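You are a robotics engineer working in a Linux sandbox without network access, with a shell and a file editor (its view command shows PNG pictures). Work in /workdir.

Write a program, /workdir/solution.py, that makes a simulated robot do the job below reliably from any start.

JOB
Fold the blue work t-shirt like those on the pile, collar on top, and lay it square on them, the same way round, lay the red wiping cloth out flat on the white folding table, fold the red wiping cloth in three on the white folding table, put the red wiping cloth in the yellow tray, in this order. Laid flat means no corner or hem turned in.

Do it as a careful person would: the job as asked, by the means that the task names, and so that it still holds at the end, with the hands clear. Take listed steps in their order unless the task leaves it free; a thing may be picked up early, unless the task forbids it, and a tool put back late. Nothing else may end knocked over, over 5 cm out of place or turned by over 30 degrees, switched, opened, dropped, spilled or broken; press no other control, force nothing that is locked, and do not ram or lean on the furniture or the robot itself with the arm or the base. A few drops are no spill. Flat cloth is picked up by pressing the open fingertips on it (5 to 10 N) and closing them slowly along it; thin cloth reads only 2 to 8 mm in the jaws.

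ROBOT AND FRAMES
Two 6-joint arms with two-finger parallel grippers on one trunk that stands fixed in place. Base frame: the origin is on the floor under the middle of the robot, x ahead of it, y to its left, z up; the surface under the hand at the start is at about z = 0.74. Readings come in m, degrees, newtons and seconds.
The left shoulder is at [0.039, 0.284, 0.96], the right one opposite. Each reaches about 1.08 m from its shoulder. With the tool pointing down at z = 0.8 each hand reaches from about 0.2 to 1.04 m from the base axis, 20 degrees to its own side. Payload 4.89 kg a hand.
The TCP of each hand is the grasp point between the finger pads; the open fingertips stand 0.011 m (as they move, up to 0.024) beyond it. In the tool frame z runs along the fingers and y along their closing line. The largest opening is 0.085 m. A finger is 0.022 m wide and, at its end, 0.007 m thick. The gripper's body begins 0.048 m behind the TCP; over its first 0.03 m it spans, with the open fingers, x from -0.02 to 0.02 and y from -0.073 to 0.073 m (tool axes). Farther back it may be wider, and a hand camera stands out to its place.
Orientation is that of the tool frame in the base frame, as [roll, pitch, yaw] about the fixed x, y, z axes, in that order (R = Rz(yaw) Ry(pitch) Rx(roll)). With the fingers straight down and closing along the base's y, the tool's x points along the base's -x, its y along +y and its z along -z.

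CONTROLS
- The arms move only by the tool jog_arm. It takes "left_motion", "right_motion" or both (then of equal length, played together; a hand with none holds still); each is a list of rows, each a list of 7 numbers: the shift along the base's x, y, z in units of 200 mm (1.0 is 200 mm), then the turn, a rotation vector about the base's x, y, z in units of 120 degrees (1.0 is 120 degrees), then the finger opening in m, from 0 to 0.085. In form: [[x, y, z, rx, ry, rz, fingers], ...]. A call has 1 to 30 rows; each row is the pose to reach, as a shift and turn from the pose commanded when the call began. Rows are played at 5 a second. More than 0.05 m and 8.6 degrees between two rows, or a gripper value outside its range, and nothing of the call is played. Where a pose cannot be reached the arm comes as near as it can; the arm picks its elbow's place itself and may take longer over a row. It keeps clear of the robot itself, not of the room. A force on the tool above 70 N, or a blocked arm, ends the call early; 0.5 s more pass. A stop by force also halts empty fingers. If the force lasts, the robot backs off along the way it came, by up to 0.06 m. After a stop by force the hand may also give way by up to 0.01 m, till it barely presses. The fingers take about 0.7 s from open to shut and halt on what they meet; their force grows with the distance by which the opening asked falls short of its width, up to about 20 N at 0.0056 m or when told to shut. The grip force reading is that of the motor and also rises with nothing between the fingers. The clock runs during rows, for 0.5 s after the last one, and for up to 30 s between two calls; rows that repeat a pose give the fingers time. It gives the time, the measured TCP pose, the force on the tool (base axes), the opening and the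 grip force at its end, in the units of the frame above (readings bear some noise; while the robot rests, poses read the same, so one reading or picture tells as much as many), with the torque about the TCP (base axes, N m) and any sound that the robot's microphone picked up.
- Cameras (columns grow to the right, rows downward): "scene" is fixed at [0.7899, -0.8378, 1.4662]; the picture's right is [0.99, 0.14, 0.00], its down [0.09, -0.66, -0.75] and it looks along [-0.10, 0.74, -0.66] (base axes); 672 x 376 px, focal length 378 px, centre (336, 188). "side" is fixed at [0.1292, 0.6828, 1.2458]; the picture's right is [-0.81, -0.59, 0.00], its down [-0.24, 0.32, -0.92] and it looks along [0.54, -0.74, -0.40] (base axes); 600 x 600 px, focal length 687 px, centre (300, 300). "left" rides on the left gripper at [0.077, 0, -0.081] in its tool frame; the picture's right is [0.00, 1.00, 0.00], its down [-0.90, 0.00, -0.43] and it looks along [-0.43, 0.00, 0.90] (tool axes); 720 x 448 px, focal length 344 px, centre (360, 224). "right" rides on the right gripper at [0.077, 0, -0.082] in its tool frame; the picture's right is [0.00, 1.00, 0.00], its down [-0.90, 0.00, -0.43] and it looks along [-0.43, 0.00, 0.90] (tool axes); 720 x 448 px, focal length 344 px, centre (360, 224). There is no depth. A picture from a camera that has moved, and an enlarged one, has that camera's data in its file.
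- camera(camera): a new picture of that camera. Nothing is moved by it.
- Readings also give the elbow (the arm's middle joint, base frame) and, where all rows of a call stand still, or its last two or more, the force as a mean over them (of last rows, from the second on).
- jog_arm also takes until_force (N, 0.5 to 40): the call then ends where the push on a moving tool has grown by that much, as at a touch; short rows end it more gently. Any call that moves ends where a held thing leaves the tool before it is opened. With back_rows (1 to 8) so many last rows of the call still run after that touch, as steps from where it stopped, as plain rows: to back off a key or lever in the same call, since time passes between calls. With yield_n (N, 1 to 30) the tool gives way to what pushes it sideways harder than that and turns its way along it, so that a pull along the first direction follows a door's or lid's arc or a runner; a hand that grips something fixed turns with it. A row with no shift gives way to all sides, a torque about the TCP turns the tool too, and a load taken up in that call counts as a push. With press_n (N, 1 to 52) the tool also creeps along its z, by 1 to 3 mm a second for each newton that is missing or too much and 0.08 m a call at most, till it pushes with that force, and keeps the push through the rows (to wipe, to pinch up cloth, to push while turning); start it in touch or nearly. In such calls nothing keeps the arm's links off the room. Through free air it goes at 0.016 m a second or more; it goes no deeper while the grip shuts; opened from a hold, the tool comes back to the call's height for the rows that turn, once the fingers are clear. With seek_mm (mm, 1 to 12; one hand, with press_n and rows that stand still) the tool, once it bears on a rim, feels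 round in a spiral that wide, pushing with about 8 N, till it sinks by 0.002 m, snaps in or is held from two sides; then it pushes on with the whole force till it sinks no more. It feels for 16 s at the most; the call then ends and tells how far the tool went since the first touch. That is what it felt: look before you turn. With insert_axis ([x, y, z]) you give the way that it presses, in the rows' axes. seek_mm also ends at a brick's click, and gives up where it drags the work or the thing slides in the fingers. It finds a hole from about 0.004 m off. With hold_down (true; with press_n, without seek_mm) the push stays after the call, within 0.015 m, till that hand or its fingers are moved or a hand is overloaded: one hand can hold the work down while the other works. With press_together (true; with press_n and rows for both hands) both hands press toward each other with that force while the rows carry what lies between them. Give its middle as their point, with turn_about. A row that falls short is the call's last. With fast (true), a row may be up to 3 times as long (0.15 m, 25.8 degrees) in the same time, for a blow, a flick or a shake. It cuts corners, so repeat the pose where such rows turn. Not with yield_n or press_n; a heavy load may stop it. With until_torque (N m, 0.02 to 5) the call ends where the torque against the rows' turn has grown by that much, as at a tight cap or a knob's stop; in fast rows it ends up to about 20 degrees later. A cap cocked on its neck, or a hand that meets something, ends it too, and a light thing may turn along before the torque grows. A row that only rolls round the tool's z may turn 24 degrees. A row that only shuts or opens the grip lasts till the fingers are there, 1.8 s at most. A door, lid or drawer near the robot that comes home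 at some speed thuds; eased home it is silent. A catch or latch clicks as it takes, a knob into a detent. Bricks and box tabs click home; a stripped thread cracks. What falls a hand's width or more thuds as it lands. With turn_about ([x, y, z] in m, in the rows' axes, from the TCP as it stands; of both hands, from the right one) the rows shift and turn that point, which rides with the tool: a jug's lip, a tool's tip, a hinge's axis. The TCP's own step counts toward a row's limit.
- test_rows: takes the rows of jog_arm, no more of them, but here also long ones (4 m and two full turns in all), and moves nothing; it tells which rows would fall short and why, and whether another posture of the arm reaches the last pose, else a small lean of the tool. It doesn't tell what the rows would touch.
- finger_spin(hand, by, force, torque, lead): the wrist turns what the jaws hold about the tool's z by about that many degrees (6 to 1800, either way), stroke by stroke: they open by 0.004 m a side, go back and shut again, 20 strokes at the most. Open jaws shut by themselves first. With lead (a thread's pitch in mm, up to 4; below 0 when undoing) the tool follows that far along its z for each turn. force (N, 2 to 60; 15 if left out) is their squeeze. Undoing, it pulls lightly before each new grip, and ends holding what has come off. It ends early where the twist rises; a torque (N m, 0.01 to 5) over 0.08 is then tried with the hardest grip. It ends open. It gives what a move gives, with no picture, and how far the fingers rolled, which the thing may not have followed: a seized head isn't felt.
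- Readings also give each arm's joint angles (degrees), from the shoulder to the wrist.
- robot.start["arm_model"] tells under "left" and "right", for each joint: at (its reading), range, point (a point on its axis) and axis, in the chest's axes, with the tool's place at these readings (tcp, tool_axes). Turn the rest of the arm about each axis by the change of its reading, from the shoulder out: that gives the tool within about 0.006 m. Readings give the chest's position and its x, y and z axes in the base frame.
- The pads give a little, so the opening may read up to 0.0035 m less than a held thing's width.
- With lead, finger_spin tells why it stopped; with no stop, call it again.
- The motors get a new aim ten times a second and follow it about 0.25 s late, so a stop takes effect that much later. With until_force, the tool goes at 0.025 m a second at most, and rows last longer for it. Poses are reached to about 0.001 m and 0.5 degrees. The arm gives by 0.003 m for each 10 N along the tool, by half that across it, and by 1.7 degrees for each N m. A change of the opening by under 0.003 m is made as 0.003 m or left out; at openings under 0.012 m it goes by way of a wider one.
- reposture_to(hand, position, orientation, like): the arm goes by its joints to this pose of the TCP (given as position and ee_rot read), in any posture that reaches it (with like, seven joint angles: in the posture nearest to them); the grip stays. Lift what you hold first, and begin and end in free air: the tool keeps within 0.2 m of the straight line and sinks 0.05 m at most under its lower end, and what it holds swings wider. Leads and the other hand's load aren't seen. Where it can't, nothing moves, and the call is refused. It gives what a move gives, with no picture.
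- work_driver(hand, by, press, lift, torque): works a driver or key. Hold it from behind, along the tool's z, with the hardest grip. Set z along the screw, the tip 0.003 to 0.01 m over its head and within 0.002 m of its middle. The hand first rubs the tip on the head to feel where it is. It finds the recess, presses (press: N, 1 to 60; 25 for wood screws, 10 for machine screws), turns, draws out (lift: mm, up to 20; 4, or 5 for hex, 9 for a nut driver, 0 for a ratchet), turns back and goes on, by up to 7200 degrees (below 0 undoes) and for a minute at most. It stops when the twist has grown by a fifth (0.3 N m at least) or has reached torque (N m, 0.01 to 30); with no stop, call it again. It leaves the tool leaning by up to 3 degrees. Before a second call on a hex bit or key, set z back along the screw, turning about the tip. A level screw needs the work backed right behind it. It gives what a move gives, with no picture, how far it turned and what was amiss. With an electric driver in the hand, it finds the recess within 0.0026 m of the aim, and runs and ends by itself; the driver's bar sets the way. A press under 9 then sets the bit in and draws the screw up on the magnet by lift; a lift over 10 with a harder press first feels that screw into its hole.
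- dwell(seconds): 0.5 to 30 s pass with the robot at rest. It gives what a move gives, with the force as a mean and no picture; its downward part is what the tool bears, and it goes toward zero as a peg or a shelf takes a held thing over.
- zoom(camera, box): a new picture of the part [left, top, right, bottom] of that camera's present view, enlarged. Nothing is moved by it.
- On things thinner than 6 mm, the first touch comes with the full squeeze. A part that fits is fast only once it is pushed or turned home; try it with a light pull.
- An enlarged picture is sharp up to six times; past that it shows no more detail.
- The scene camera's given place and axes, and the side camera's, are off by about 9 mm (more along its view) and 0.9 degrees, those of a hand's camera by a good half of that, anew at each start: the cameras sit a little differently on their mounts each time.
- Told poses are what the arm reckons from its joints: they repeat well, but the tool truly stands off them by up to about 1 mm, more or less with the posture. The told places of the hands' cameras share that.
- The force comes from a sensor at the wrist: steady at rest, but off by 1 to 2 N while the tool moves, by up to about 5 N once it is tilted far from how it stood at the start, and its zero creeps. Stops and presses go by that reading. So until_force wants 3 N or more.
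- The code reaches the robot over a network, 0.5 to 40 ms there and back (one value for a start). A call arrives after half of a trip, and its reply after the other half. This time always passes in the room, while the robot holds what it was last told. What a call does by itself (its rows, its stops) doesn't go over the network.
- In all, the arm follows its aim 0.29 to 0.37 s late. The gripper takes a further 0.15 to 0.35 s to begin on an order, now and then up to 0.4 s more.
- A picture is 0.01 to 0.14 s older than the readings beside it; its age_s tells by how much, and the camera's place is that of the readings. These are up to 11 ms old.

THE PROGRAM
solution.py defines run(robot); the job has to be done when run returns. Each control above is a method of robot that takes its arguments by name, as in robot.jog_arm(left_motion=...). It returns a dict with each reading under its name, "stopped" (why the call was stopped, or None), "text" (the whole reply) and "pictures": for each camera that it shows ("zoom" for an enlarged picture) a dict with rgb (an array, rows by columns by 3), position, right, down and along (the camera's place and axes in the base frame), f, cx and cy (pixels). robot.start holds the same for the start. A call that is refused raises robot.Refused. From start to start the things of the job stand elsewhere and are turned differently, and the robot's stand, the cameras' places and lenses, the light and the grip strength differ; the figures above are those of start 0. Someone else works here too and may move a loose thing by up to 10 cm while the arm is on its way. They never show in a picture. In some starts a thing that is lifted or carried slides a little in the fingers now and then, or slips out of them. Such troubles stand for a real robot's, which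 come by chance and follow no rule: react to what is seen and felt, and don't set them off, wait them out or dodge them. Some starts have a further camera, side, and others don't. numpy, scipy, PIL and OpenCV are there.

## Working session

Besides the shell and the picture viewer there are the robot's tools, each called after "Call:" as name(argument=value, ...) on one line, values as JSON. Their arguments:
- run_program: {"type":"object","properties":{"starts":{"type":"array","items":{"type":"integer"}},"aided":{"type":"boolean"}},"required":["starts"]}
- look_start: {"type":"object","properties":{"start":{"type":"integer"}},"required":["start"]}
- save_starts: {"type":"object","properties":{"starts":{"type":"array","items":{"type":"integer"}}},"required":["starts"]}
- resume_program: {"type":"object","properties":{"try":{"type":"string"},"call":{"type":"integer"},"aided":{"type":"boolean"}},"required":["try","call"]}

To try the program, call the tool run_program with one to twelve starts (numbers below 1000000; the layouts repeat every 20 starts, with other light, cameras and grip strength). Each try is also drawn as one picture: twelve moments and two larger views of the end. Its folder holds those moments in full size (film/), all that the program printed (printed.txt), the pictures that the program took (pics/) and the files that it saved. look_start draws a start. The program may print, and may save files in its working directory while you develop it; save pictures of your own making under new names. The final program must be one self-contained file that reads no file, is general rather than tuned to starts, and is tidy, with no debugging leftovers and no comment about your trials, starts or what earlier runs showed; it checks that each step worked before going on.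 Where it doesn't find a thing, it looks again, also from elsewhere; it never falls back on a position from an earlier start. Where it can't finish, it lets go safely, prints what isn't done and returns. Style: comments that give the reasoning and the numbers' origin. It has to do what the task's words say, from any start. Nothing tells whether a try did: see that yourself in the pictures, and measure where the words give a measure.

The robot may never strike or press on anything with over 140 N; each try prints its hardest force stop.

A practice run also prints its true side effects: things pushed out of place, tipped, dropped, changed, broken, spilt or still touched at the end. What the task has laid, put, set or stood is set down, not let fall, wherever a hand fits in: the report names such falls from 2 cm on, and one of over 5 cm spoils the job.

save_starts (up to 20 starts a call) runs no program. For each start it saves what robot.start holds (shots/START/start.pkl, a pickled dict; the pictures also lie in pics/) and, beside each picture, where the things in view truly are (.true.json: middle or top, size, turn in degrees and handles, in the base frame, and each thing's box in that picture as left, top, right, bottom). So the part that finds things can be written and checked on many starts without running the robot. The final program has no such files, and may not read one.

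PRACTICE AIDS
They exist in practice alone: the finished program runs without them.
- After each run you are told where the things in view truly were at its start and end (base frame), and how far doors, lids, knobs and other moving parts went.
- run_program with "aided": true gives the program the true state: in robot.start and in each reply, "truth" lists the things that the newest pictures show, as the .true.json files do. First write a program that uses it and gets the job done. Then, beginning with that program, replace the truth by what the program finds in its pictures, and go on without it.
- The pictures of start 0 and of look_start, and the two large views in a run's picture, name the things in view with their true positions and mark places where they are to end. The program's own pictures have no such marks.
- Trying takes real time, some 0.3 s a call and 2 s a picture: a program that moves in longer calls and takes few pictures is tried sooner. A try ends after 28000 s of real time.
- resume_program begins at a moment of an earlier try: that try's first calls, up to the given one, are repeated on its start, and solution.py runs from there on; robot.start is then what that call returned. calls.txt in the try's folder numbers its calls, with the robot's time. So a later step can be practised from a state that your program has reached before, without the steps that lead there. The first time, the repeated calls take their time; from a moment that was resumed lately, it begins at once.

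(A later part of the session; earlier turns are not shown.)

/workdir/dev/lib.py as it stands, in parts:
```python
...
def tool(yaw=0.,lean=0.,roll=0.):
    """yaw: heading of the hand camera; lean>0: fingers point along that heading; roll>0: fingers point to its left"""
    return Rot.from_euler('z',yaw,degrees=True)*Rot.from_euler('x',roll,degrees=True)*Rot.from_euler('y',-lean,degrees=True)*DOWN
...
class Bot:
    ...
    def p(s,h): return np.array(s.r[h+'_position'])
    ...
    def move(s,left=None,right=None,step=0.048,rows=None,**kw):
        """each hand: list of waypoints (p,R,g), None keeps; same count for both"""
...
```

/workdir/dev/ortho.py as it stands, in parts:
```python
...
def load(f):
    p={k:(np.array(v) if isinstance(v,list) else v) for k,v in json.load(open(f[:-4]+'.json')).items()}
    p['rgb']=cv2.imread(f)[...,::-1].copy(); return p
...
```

View /workdir/dev/m.png

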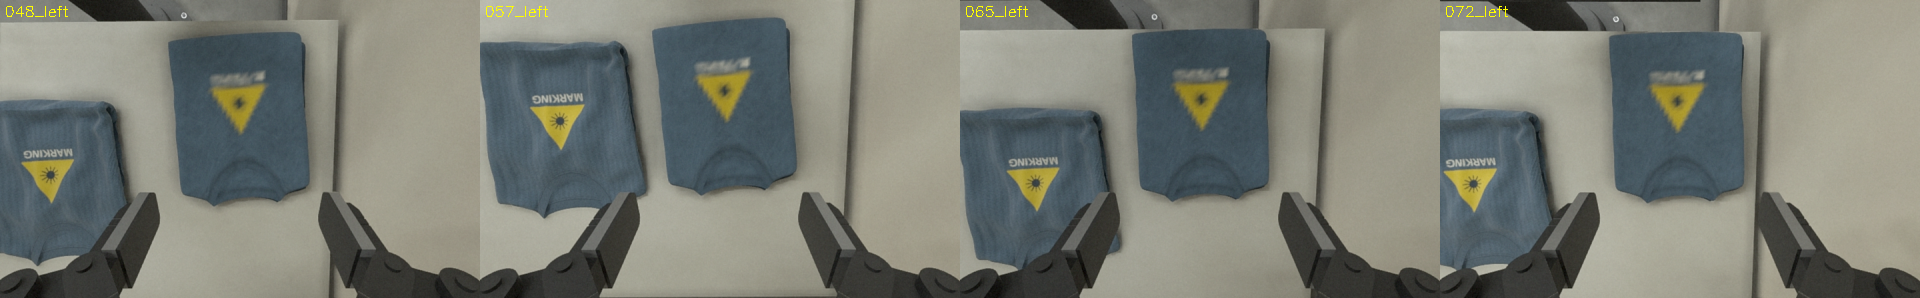

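```bash
cd /workdir; ls -la . dev runs; cat dev/lib.py
```

```text
.:
total 32
drwxr-xr-x  7 agent agent 4096 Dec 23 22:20 .
drwxr-xr-x 22 root  root  4096 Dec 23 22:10 ..
drwxr-xr-x  4 agent agent 4096 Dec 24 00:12 dev
drwxr-xr-x  2 agent agent 4096 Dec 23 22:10 pics
drwxr-xr-x 17 agent agent 4096 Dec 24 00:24 runs
drwxr-xr-x 22 agent agent 4096 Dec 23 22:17 shots
-rw-r--r--  1 agent agent 1414 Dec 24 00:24 solution.py
drwxr-xr-x  3 agent agent 4096 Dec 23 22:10 start0

dev:
total 12356
drwxr-xr-x 4 agent agent    4096 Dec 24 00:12 .
drwxr-xr-x 7 agent agent    4096 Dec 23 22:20 ..
drwxr-xr-x 2 agent agent    4096 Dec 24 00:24 __pycache__
-rw-r--r-- 1 agent agent    2344 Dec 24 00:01 exp_fold1.py
-rw-r--r-- 1 agent agent    7270 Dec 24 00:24 lib.py
-rw-r--r-- 1 agent agent  789041 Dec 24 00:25 m.png
-rw-r--r-- 1 agent agent     900 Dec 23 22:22 mont.py
-rw-r--r-- 1 agent agent    1325 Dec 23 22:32 ortho.py
-rw-r--r-- 1 agent agent     587 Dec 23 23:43 s1.py
-rw-r--r-- 1 agent agent 3781716 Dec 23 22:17 scenes0.png
-rw-r--r-- 1 agent agent 3867969 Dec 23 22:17 scenes1.png
-rw-r--r-- 1 agent agent 4163312 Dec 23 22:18 sides.png
drwxr-xr-x 4 agent agent    4096 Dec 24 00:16 var

runs:
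total 68
drwxr-xr-x 17 agent agent 4096 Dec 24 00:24 .
drwxr-xr-x  7 agent agent 4096 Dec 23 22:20 ..
drwxr-xr-x  4 agent agent 4096 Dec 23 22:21 002_start0
drwxr-xr-x  4 agent agent 4096 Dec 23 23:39 003_start0
drwxr-xr-x  4 agent agent 4096 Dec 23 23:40 003_start14
drwxr-xr-x  4 agent agent 4096 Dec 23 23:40 003_start19
drwxr-xr-x  4 agent agent 4096 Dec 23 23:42 004_start0
drwxr-xr-x  4 agent agent 4096 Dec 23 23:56 005_start0
drwxr-xr-x  4 agent agent 4096 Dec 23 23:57 005_start11
drwxr-xr-x  4 agent agent 4096 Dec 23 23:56 005_start14
drwxr-xr-x  4 agent agent 4096 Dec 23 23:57 005_start19
drwxr-xr-x  4 agent agent 4096 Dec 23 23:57 005_start3
drwxr-xr-x  4 agent agent 4096 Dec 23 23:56 005_start8
drwxr-xr-x  4 agent agent 4096 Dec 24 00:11 006_start8
drwxr-xr-x  4 agent agent 4096 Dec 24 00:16 007_start8
drwxr-xr-x  4 agent agent 4096 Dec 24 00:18 008_start8
drwxr-xr-x  4 agent agent 4096 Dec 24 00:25 009_start8
import numpy as np, time, json
from scipy.spatial.transform import Rotation as Rot
HANDS=('left','right')
DOWN=Rot.from_euler('xyz',[180,0,180],degrees=True)
def tool(yaw=0.,lean=0.,roll=0.):
    """yaw: heading of the hand camera; lean>0: fingers point along that heading; roll>0: fingers point to its left"""
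    return Rot.from_euler('z',yaw,degrees=True)*Rot.from_euler('x',roll,degrees=True)*Rot.from_euler('y',-lean,degrees=True)*DOWN
def span(hand,p,R):
    """distance shoulder -> first wrist joint; the arm is straight at 0.817"""
    s=1 if hand=='left' else -1
    z=R.apply([0,0,1]); w=np.asarray(p)-0.242*z-np.array([0.06,0.42*s,0.96])
    r=np.hypot(w[0],w[1])
    if r<0.135: return 0.
    az=np.arctan2(w[1],w[0])+s*np.arcsin(0.134/r)
    u=np.array([np.cos(az),np.sin(az),0]); n=np.array([-u[1],u[0],0])
    a=np.cross(z,n); a/=np.linalg.norm(a)
    w1=w-0.1*a
    return np.hypot(w1@u,w1[2])*np.sign(w1@u)
def tip(g):
    return np.interp(g,[0,0.02,0.05,0.07,0.085],[0.0245,0.0238,0.0205,0.016,0.011])
class Bot:
    def __init__(s,robot):
        s.robot=robot; s.r=robot.start; s.t0=time.time()
        s.g={h:(0.0 if robot.start[h+'_gripper_force']>10 else min(0.085,robot.start[h+'_finger_gap'])) for h in HANDS}
        s.truth={}; s.note(robot.start); s.log=open('log.txt','w')
    def note(s,r):
        for t in r.get('truth',[]) or []:
            s.truth[t['name']+(('_top' if t['centre'][2]>0.76 else '_low') if 'folded' in t['name'] else '')]=t
    def pile(s): return [(t['centre'],t['yaw']) for k,t in s.truth.items() if 'folded' in k]
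    def p(s,h): return np.array(s.r[h+'_position'])
    def R(s,h): return Rot.from_euler('xyz',s.r[h+'_ee_rot'],degrees=True)
    def cam(s,c):
        r=s.robot.camera(camera=c); s.note(r); return r['pictures'][c]
    def move(s,left=None,right=None,step=0.048,rows=None,**kw):
        """each hand: list of waypoints (p,R,g), None keeps; same count for both"""
        ways={h:(w if isinstance(w,list) else [w]) for h,w in (('left',left),('right',right)) if w is not None}
        cur={h:(s.p(h),s.R(h),s.g[h]) for h in ways}; path={h:[] for h in ways}
        for i in range(len(next(iter(ways.values())))):
            nxt={h:tuple(c if v is None else v for v,c in zip(tuple(ways[h][i])+(None,)*3,cur[h])) for h in ways}
            n=1
            for h in ways:
                n=max(n,int(np.ceil(np.linalg.norm(np.asarray(nxt[h][0])-cur[h][0])/step)),int(np.ceil(np.degrees((nxt[h][1]*cur[h][1].inv()).magnitude())/8.3)))
            n=max(n,rows or 1)
            for h in ways:
                (p0,R0,g0),(p1,R1,g1)=cur[h],nxt[h]; rv=(R1*R0.inv()).as_rotvec()
                path[h]+=[(p0+(np.asarray(p1)-p0)*k/n,Rot.from_rotvec(rv*k/n)*R0,g0+(g1-g0)*k/n) for k in range(1,n+1)]
                cur[h]=(np.asarray(p1,float),R1,g1)
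        N=len(path[h]); ref={h:(s.p(h),s.R(h)) for h in ways}
        for a in range(0,N,30):
            args={h+'_motion':[[*map(float,(p-ref[h][0])/0.2),*map(float,(R*ref[h][1].inv()).as_rotvec(degrees=True)/120),float(np.clip(g,0,0.085))] for p,R,g in path[h][a:a+30]] for h in ways}
            t=time.time(); s.r=s.robot.jog_arm(**args,**kw); r=s.r
            for h in ways:
                p,R,g=path[h][min(a+30,N)-1]; ref[h]=(p,R); s.g[h]=g
            print('%5.1f real %4.0f rows %2d'%(r['clock'],time.time()-t,len(args[h+'_motion'])),*['%s %s err %.3f F %s gap %.4f'%(h[0],r[h+'_position'],np.linalg.norm(s.p(h)-ref[h][0]),r[h+'_wrist_force'],r[h+'_finger_gap']) for h in ways],kw or '',r['text'].split('chest axes')[1].split('\n',1)[1:],file=s.log,flush=True)
            if r['stopped']: break
        return s.r
def tcp_for(q,R,g,gap=0.0):
    """TCP at which the fingertips' lowest edge is `gap` above the point q"""
    z=R.apply([0,0,1]); x=R.apply([1,0,0])
    p=np.asarray(q,float)-tip(g)*z
    p[2]+=0.011*abs(x[2])+gap
    return p
def pinch(b,force=7,rows=6,**spots):
    """spots: hand=(point on the cloth, R, opening)"""
    b.move(**{h:[(tcp_for(q,R,g,0.05),R,g),(tcp_for(q,R,g,0.004),R,g)] for h,(q,R,g) in spots.items()})
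    return b.move(**{h:[(None,None,g)]*2+[(None,None,g*(1-k/rows)) for k in range(1,rows+1)] for h,(q,R,g) in spots.items()},press_n=force,insert_axis=[0,0,-1])
def links(hand,p,R):
    s=1 if hand=='left' else -1
    B=np.array([0.06,0.42*s,0.96]); p=np.asarray(p,float)
    z=R.apply([0,0,1]); w=p-0.242*z-B
    r=np.hypot(w[0],w[1])
    if r<0.135: return None
    az=np.arctan2(w[1],w[0])+s*np.arcsin(0.134/r)
    u=np.array([np.cos(az),np.sin(az),0]); n=np.array([-u[1],u[0],0]); ins=-s*n
    a=np.cross(z,n); a/=np.linalg.norm(a)
    w1=w-0.1*a; X,H=w1@u,w1[2]; d=np.hypot(X,H)
    if d>0.8165 or d<0.12: return None
    al=np.arctan2(H,X)+np.arccos((0.425**2+d*d-0.392**2)/(2*0.425*d))
    e=B+0.425*(np.cos(al)*u+np.sin(al)*np.array([0,0,1.])); W1=B+w1; W2=B+w
    cam=p+R.apply([0.085,0,-0.09])
    return dict(base=(B-[0,0,0.16],B,0.07),sh=(B,B+0.15*ins,0.06),up=(B+0.138*ins,e+0.138*ins,0.055),el=(e+0.15*ins,e,0.06),fore=(e+0.007*ins,W1-0.127*ins,0.045),
      w1=(W1-0.135*ins,W1,0.042),w2=(W1,W2+0.01*a,0.042),w3=(W2-0.01*z,p-0.07*z,0.042),fing=(p-0.07*z,p,0.03),cam=(cam,cam+1e-4,0.025))
def segd(a,b,c,d):
    t=np.linspace(0,1,25)[:,None]; P=a+(b-a)*t; v=d-c
    k=np.clip((P-c)@v/(v@v),0,1)[:,None]
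    return np.linalg.norm(P-c-k*v,axis=1).min()
def clear(pl,Rl,pr,Rr):
    A=links('left',pl,Rl); B=links('right',pr,Rr)
    if A is None or B is None: return (-1,'reach',A is None,B is None)
    return min((round(float(segd(a[0],a[1],b[0],b[1])-a[2]-b[2]),3),i,j) for i,a in A.items() for j,b in B.items())

def at(q,R,g=None):
    """waypoint with the shut fingertips at q"""
    return (np.asarray(q,float)-0.0245*R.apply([0,0,1]),R,g)
def tipof(b,h): return b.p(h)+0.0245*b.R(h).apply([0,0,1])
def side_path(F,N,s,lf,ln):
    V=np.array; out=[]
    #      far: in, up, roll      near: in, up, roll
    for fi,fu,fr,ni,nu,nr in [(0.02,0.04,-10,0.015,0.03,20),(0.08,0.10,-25,0.06,0.07,45),(0.21,0.23,-30,0.14,0.15,45),(0.08,0.10,-30,0.07,0.075,45 if s<0 else 25),(0.02,0.02,-10 if s<0 else -25,0.02,0.02,25 if s<0 else 0)]:
        f=F+V([0,-s*fi,fu]); n=N+V([0,-s*ni,nu])
        D=np.linalg.norm(F-N)+0.004; dx=np.sqrt(D*D-(f[1]-n[1])**2-(f[2]-n[2])**2)-(F[0]-N[0])
        f[0]+=dx/2; n[0]-=dx/2
        out.append((at(f,tool(0,lf,fr)),at(n,tool(0,ln,nr))))
    return out
def pinch(b,mode='axis',force=7,rows=4,**spots):
    if mode=='pos':
        b.move(**{h:[(tcp_for(q,R,g,0.003),R,g)] for h,(q,R,g) in spots.items()},step=0.025)
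        return b.move(**{h:[(tcp_for(q,R,g*f,-0.0035),R,g*f) for f in (1,1,0.8,0.6,0.4,0.2,0,0,0)] for h,(q,R,g) in spots.items()})
    b.move(**{h:[(tcp_for(q,R,g,0.002),R,g)] for h,(q,R,g) in spots.items()},step=0.025)
    kw=dict(insert_axis=[0,0,-1]) if mode=='axis' else {}
    return b.move(**{h:[(None,None,g)]*2+[(None,None,g*(1-k/rows)) for k in range(1,rows+1)] for h,(q,R,g) in spots.items()},press_n=force,**kw)
def release(b,hands,g=0.035,away=(0,0,0.08)):
    b.move(**{h:[(None,None,g)]*1+[(b.p(h)+[0,0,0.005],None,g),(b.p(h)+np.array(away),None,g)] for h in hands})
def variant():
    import os
    for k in range(100):
        try: os.mkdir('/workdir/dev/var/%d'%k); print('variant',k); return k
        except FileExistsError: pass
```

```bash
cd /workdir; cat dev/exp_fold1.py; echo ------; cat solution.py; echo -----; cat dev/ortho.py; cat dev/mont.py
```

```text
import sys; sys.path.insert(0,'/workdir/dev')
from lib import *
def run(robot):
    b=Bot(robot)
    t=b.truth['blue work t-shirt']; hx=t['own_corners'][0][0]; cy=t['neck'][1]
    key=(round(hx,2),round(cy,2))
    mode={(0.3,0.21):'axis',(0.35,0.16):'pos',(0.2,0.11):'plain',(0.3,0.26):'axis',(0.25,0.06):'pos',(0.2,0.16):'pos'}[key]
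    Z=0.743; V=np.array
    def look():
        b.move(left=(V([hx+0.3,cy+0.03,1.2]),tool(0,-20),0.085),right=(V([0.42,-0.15,0.95]),tool(),0.085))
        b.cam('left')
    for s in (-1,1):
        y=cy+s*0.146-(0.015 if s>0 else 0)
        far=V([hx+0.62,y,Z]); near=V([hx+0.03,y,Z])
        lf,ln=30,-30
        RL=tool(0,lf); RR=tool(0,ln)
        b.move(left=(far+[-0.15,0.05,0.3],RL,0.05),right=(tcp_for(near,RR,0.05,0.05)-[0,0.08,0],RR,0.05))
        b.move(left=[(None,),(tcp_for(far,RL,0.05,0.03),)],right=[(tcp_for(near,RR,0.05,0.02),),(None,)])
        pinch(b,mode,left=(far,RL,0.05),right=(near,RR,0.05))
        P=side_path(tipof(b,'left'),tipof(b,'right'),s,lf,ln)
        b.move(left=[p[0] for p in P[:3]],right=[p[1] for p in P[:3]],step=0.04)
        b.cam('side')
        b.move(left=[p[0] for p in P[3:]],right=[p[1] for p in P[3:]],step=0.04)
        b.cam('scene')
        b.move(left=[(None,None,0.035)]*2+[(b.p('left')+[-0.01,s*0.02,0.08],),(b.p('left')+[-0.1,0.03,0.2],)],right=[(None,None,0.035)]*2+[(b.p('right')+[0,s*0.01,0.035],),(b.p('right')+[0.0,-0.15,0.07],)])
        look()
    # half fold
    t=b.truth['blue work t-shirt']; print(t)
    cy=t['neck'][1]; xm=t['neck'][0]+0.013-0.375
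    qL=V([xm,cy+0.105,Z+0.004]); qR=V([xm,cy-0.105,Z+0.004]); RL=tool(-90); RR=tool(90)
    b.move(left=(tcp_for(qL,RL,0.06,0.04),RL,0.06),right=(tcp_for(qR,RR,0.06,0.04),RR,0.06))
    pinch(b,mode,left=(qL,RL,0.06),right=(qR,RR,0.06))
    L,R=b.p('left'),b.p('right'); dx=min(0.2,0.78-xm)
    b.move(left=[(L+[0.01,0.002,0.04],),(L+[dx,0.002,0.36],)],right=[(R+[0.01,-0.002,0.04],),(R+[dx,-0.002,0.36],)],step=0.04)
    b.cam('side'); b.cam('scene')
    b.move(left=[(L+[dx-0.04,0.002,0.31],),(L+[dx-0.35,0.002,0.02],)],right=[(R+[dx-0.04,-0.002,0.31],),(R+[dx-0.35,-0.002,0.02],)],step=0.04)
    b.cam('side')
    release(b,HANDS,away=(-0.02,0,0.08))
    b.move(left=(V([xm+dx-0.2,cy+0.03,1.1]),tool(0,-20),0.085),right=(V([0.42,-0.25,0.95]),tool(),0.085))
    b.cam('left'); b.cam('side')
------
import sys; sys.path.insert(0,'/workdir/dev')
from lib import *
def run(robot):
    b=Bot(robot); V=np.array
    def look(c):
        b.move(left=(V([c[0]+0.05,c[1],1.15]),tool(0,-20),0.085)); b.cam('left'); print(b.pile())
    c=V([0.445,0.474,0.779]); R=tool(-90); g=0.085
    look(c)
    b.move(left=[(tcp_for(c,R,g,0.05),R,g),(tcp_for(c,R,g,0.006),R,g)],right=[(V([0.3,-0.3,1.0]),tool()),(None,)])
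    b.move(left=(b.p('left')-[0,0,0.012],),until_force=5)
    b.move(left=(b.p('left')+[0.06,-0.04,0],),step=0.02,press_n=8)
    b.move(left=(b.p('left')+[0.06,-0.04,0],),step=0.02,press_n=8)
    b.move(left=(b.p('left')+[0,0,0.05],))
    look(c+[0.12,-0.08,0])
    t=b.truth['folded blue t-shirt_low']; c=V(t['centre'])
    # push from the far side
    R=tool(0,-15); q=V([c[0]+0.186+0.03,c[1],0.745])
    b.move(left=[(tcp_for(q,R,g,0.08),R,g),(tcp_for(q,R,g,0.0),R,g)])
    b.move(left=(b.p('left')+[-0.07,0,0],),step=0.02)
    b.move(left=(b.p('left')+[-0.07,0,0],),step=0.02)
    b.move(left=(b.p('left')+[0.02,0,0.08],))
    look(c-[0.12,0,0])
    t=b.truth['folded blue t-shirt_low']; c=V(t['centre'])
    R=tool(-90,-15); q=V([c[0],c[1]-0.143-0.025,0.745])
    b.move(left=[(tcp_for(q,R,g,0.08),R,g),(tcp_for(q,R,g,0.0),R,g)])
    b.move(left=(b.p('left')+[0,0.05,0],),step=0.02)
    b.move(left=(b.p('left')+[0,0.045,0],),step=0.02)
    b.move(left=(b.p('left')+[0,-0.02,0.08],))
    look(c+[0,0.08,0])
-----
import json,cv2,numpy as np,sys
def load(f):
    p={k:(np.array(v) if isinstance(v,list) else v) for k,v in json.load(open(f[:-4]+'.json')).items()}
    p['rgb']=cv2.imread(f)[...,::-1].copy(); return p
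def ortho(p,x0,x1,y0,y1,z=0.742,res=0.001):
    xs=np.arange(x1,x0,-res); ys=np.arange(y1,y0,-res)
    X,Y=np.meshgrid(xs,ys,indexing='ij')
    D=np.stack([X,Y,np.full_like(X,z)],-1)-p['position']
    d=np.maximum(D@p['along'],1e-3)
    u=p['cx']+p['f']*(D@p['right'])/d-.5; v=p['cy']+p['f']*(D@p['down'])/d-.5
    return cv2.remap(p['rgb'],u.astype('f4'),v.astype('f4'),cv2.INTER_LINEAR)
def grid(im,x0,x1,y0,y1,res,step=0.1):
    im=(255*(im[...,::-1]/255.)**0.7).astype(np.uint8).copy()
    for x in np.arange(np.ceil(x0/step)*step,x1,step):
        r=int(round((x1-x)/res)); cv2.putText(im,'%.2f'%x,(0,r),0,0.4,(0,0,255),1)
        for y in np.arange(np.ceil(y0/step)*step,y1,step):
            c=int(round((y1-y)/res)); cv2.drawMarker(im,(c,r),(0,0,255),0,7,1)
    for y in np.arange(np.ceil(y0/step)*step,y1,step):
        cv2.putText(im,'%.2f'%y,(int((y1-y)/res)-15,10),0,0.4,(0,0,255),1)
    return im
if __name__=='__main__':
    x0,x1,y0,y1,z,res=map(float,sys.argv[1:7])
    ims=[grid(ortho(load(f),x0,x1,y0,y1,z,res),x0,x1,y0,y1,res) for f in sys.argv[7:]]
    cv2.imwrite('/workdir/dev/m.png',np.hstack(ims))
import sys,cv2,numpy as np,glob,os
def mont(files,out,cols=3,w=640,gain=True):
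    ims=[]
    for f in files:
        im=cv2.imread(f); 
        if gain:
            im=(255*(im/255.)**0.75).astype(np.uint8)
        im=cv2.resize(im,(w,int(im.shape[0]*w/im.shape[1])),interpolation=cv2.INTER_AREA)
        lab=os.path.basename(f)[:-4]
        if len(set(os.path.dirname(x) for x in files))>1: lab=f.split('/')[1][:14]+' '+lab
        cv2.putText(im,lab,(4,16),0,0.5,(0,255,255),1); ims.append(im)
    rows=[]
    for i in range(0,len(ims),cols):
        r=ims[i:i+cols]; h=max(x.shape[0] for x in r)
        r=[np.pad(x,((0,h-x.shape[0]),(0,0),(0,0))) for x in r]
        while len(r)<cols and len(ims)>cols: r.append(r[0]*0)
        rows.append(np.hstack(r))
    cv2.imwrite(out,np.vstack(rows))
if __name__=='__main__':
    mont(sys.argv[3:],'/workdir/dev/m.png',int(sys.argv[1]),int(sys.argv[2]))
```

View /workdir/start0/pics/000_scene.png

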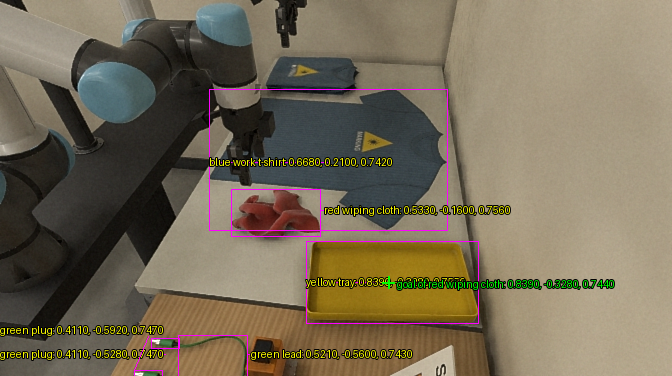

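```bash
cd /workdir; cat > solution.py <<'EOF'
import sys; sys.path.insert(0,'/workdir/dev')
from lib import *
import pickle
def cam_pose(c,yaw,lean=-22):
    R=tool(yaw,lean); return (np.array(c,float)-R.apply([0.077,0,-0.081]),R,0.085)
def run(robot):
    b=Bot(robot); V=np.array; out=[]
    def shot(*cs):
        for c in cs:
            r=robot.camera(camera=c); out.append((c,r))
    b.move(left=cam_pose([0.52,0.28,1.32],0),right=cam_pose([0.50,-0.28,1.30],0)); shot('left','right')
    b.move(left=cam_pose([0.60,0.45,1.25],-90),right=cam_pose([0.62,-0.05,1.25],90)); shot('left','right')
    b.move(left=cam_pose([0.66,0.15,1.30],-175),right=cam_pose([0.60,-0.35,1.15],175)); shot('left','right')
    t=b.truth.get('red wiping cloth')
    if t:
        c=V(t['centre'])
        b.move(left=cam_pose([0.5,0.45,1.25],-90),right=cam_pose([c[0],c[1],1.0],90)); shot('right')
    pickle.dump((out,b.truth),open('shots.pkl','wb'))
EOF
python3 -c "
import cv2;print(cv2.__version__, hasattr(cv2,'SIFT_create'))
import pickle
s=pickle.load(open('/workdir/shots/0/start.pkl','rb'))
print(s.keys()); p=s['pictures']['left']; print({k:v for k,v in p.items() if k!='rgb'})
print(s['arm_model']['left'])
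"; cat shots/0/pics/*scene*.true.json | head -c 3000
```

```text
4.12.0 True
dict_keys(['stopped', 'text', 'clock', 'left_position', 'left_ee_rot', 'left_wrist_force', 'left_wrist_torque', 'left_finger_gap', 'left_gripper_force', 'left_joint angles', 'left_elbow', 'right_position', 'right_ee_rot', 'right_wrist_force', 'right_wrist_torque', 'right_finger_gap', 'right_gripper_force', 'right_joint angles', 'right_elbow', 'chest position', 'chest axes', 'pictures', 'arm_model'])
{'position': array([0.4409, 0.2146, 1.1555]), 'right': array([-2.e-04,  1.e+00, -7.e-04]), 'down': array([9.024e-01, 4.000e-04, 4.308e-01]), 'along': array([ 4.308e-01, -6.000e-04, -9.024e-01]), 'f': 343.5, 'cx': 360.0, 'cy': 224.0, 'age_s': 0.037}
{'at': [8.55, -0.43, 0.0, 100.5, 100.13, 89.94, 8.55], 'range': [[-170.0, 170.0], [-95.0, 112.0], [0.0, 0.0], [2.0, 164.0], [-66.0, 273.0], [-170.0, 170.0], [-175.0, 175.0]], 'point': [[0.06, 0.42, 0.0], [0.0395, 0.2835, 0.0], [0.0395, 0.2835, 0.0], [0.0558, 0.4136, 0.425], [0.4375, 0.3561, 0.3564], [0.4186, 0.2306, 0.3564], [0.5175, 0.2156, 0.2565]], 'axis': [[0.0, 0.0, -1.0], [0.1487, 0.9889, 0.0], [0.0, 0.0, 0.0], [0.1487, 0.9889, 0.0], [-0.1487, -0.9889, 0.0], [0.9889, -0.1487, 0.001], [-0.0008, 0.0012, 1.0]], 'slides': [False, False, False, False, False, False, False], 'tcp': [0.5176, 0.2154, 0.1145], 'tool_axes': [[-1.0, 0.0001, -0.0008], [0.0001, 1.0, -0.0012], [0.0008, -0.0012, -1.0]]}
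{"time_s": 0.0, "things": [{"name": "blue work t-shirt", "centre": [0.668, 0.21, 0.742], "corners": [[0.301, 0.459, 0.742], [0.301, -0.039, 0.742], [0.841, -0.162, 0.742], [0.841, 0.582, 0.742]], "top_z": 0.746, "own_corners": [[0.301, 0.459, 0.742], [0.301, -0.039, 0.742], [0.85, -0.152, 0.741], [0.85, 0.572, 0.741]], "lies_open": 1.0, "neck": [0.982, 0.21, 0.742], "box": [209, 89, 447, 230]}, {"name": "red wiping cloth", "centre": [0.533, -0.16, 0.756], "corners": [[0.426, -0.196, 0.741], [0.51, -0.238, 0.747], [0.664, -0.199, 0.741], [0.529, -0.052, 0.741]], "top_z": 0.793, "own_corners": [[0.472, -0.106, 0.741], [0.426, -0.196, 0.741], [0.664, -0.199, 0.741], [0.529, -0.052, 0.741]], "lies_open": 0.34, "box": [231, 189, 320, 236]}, {"name": "white folding table", "top": [0.655, 0.212, 0.74], "size": [1.225, 0.74], "yaw": 90.0}, {"name": "wiper tray", "top": [0.839, -0.328, 0.744], "size": [0.184, 0.344], "yaw": -83.0}, {"name": "green plug", "centre": [0.411, -0.528, 0.747], "size": [0.015, 0.015, 0.056], "yaw": 90.0, "tilt": 90, "foot_top_z": [0.74, 0.755], "box": [151, 338, 179, 348]}, {"name": "yellow tray", "centre": [0.839, -0.328, 0.755], "size": [0.19, 0.35, 0.03], "yaw": -83.0, "tilt": 0, "foot_top_z": [0.74, 0.77], "box": [306, 241, 478, 323]}, {"name": "green lead", "centre": [0.521, -0.56, 0.743], "corners": [[0.437, -0.528, 0.747], [0.437, -0.592, 0.747], [0.573, -0.604, 0.742], [0.564, -0.509, 0.742]], "top_z": 0.747, "box": [178, 335, 247, 376]}, {"name": "green plug", "centre": [0.411, -0.592, 0.747], "size": [0.015, 0.015, 0.056], "yaw": 90.0, "tilt": 90, "foot_top_z": [0.74, 0.755], "box": [134, 370, 162, 376]}]}
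```

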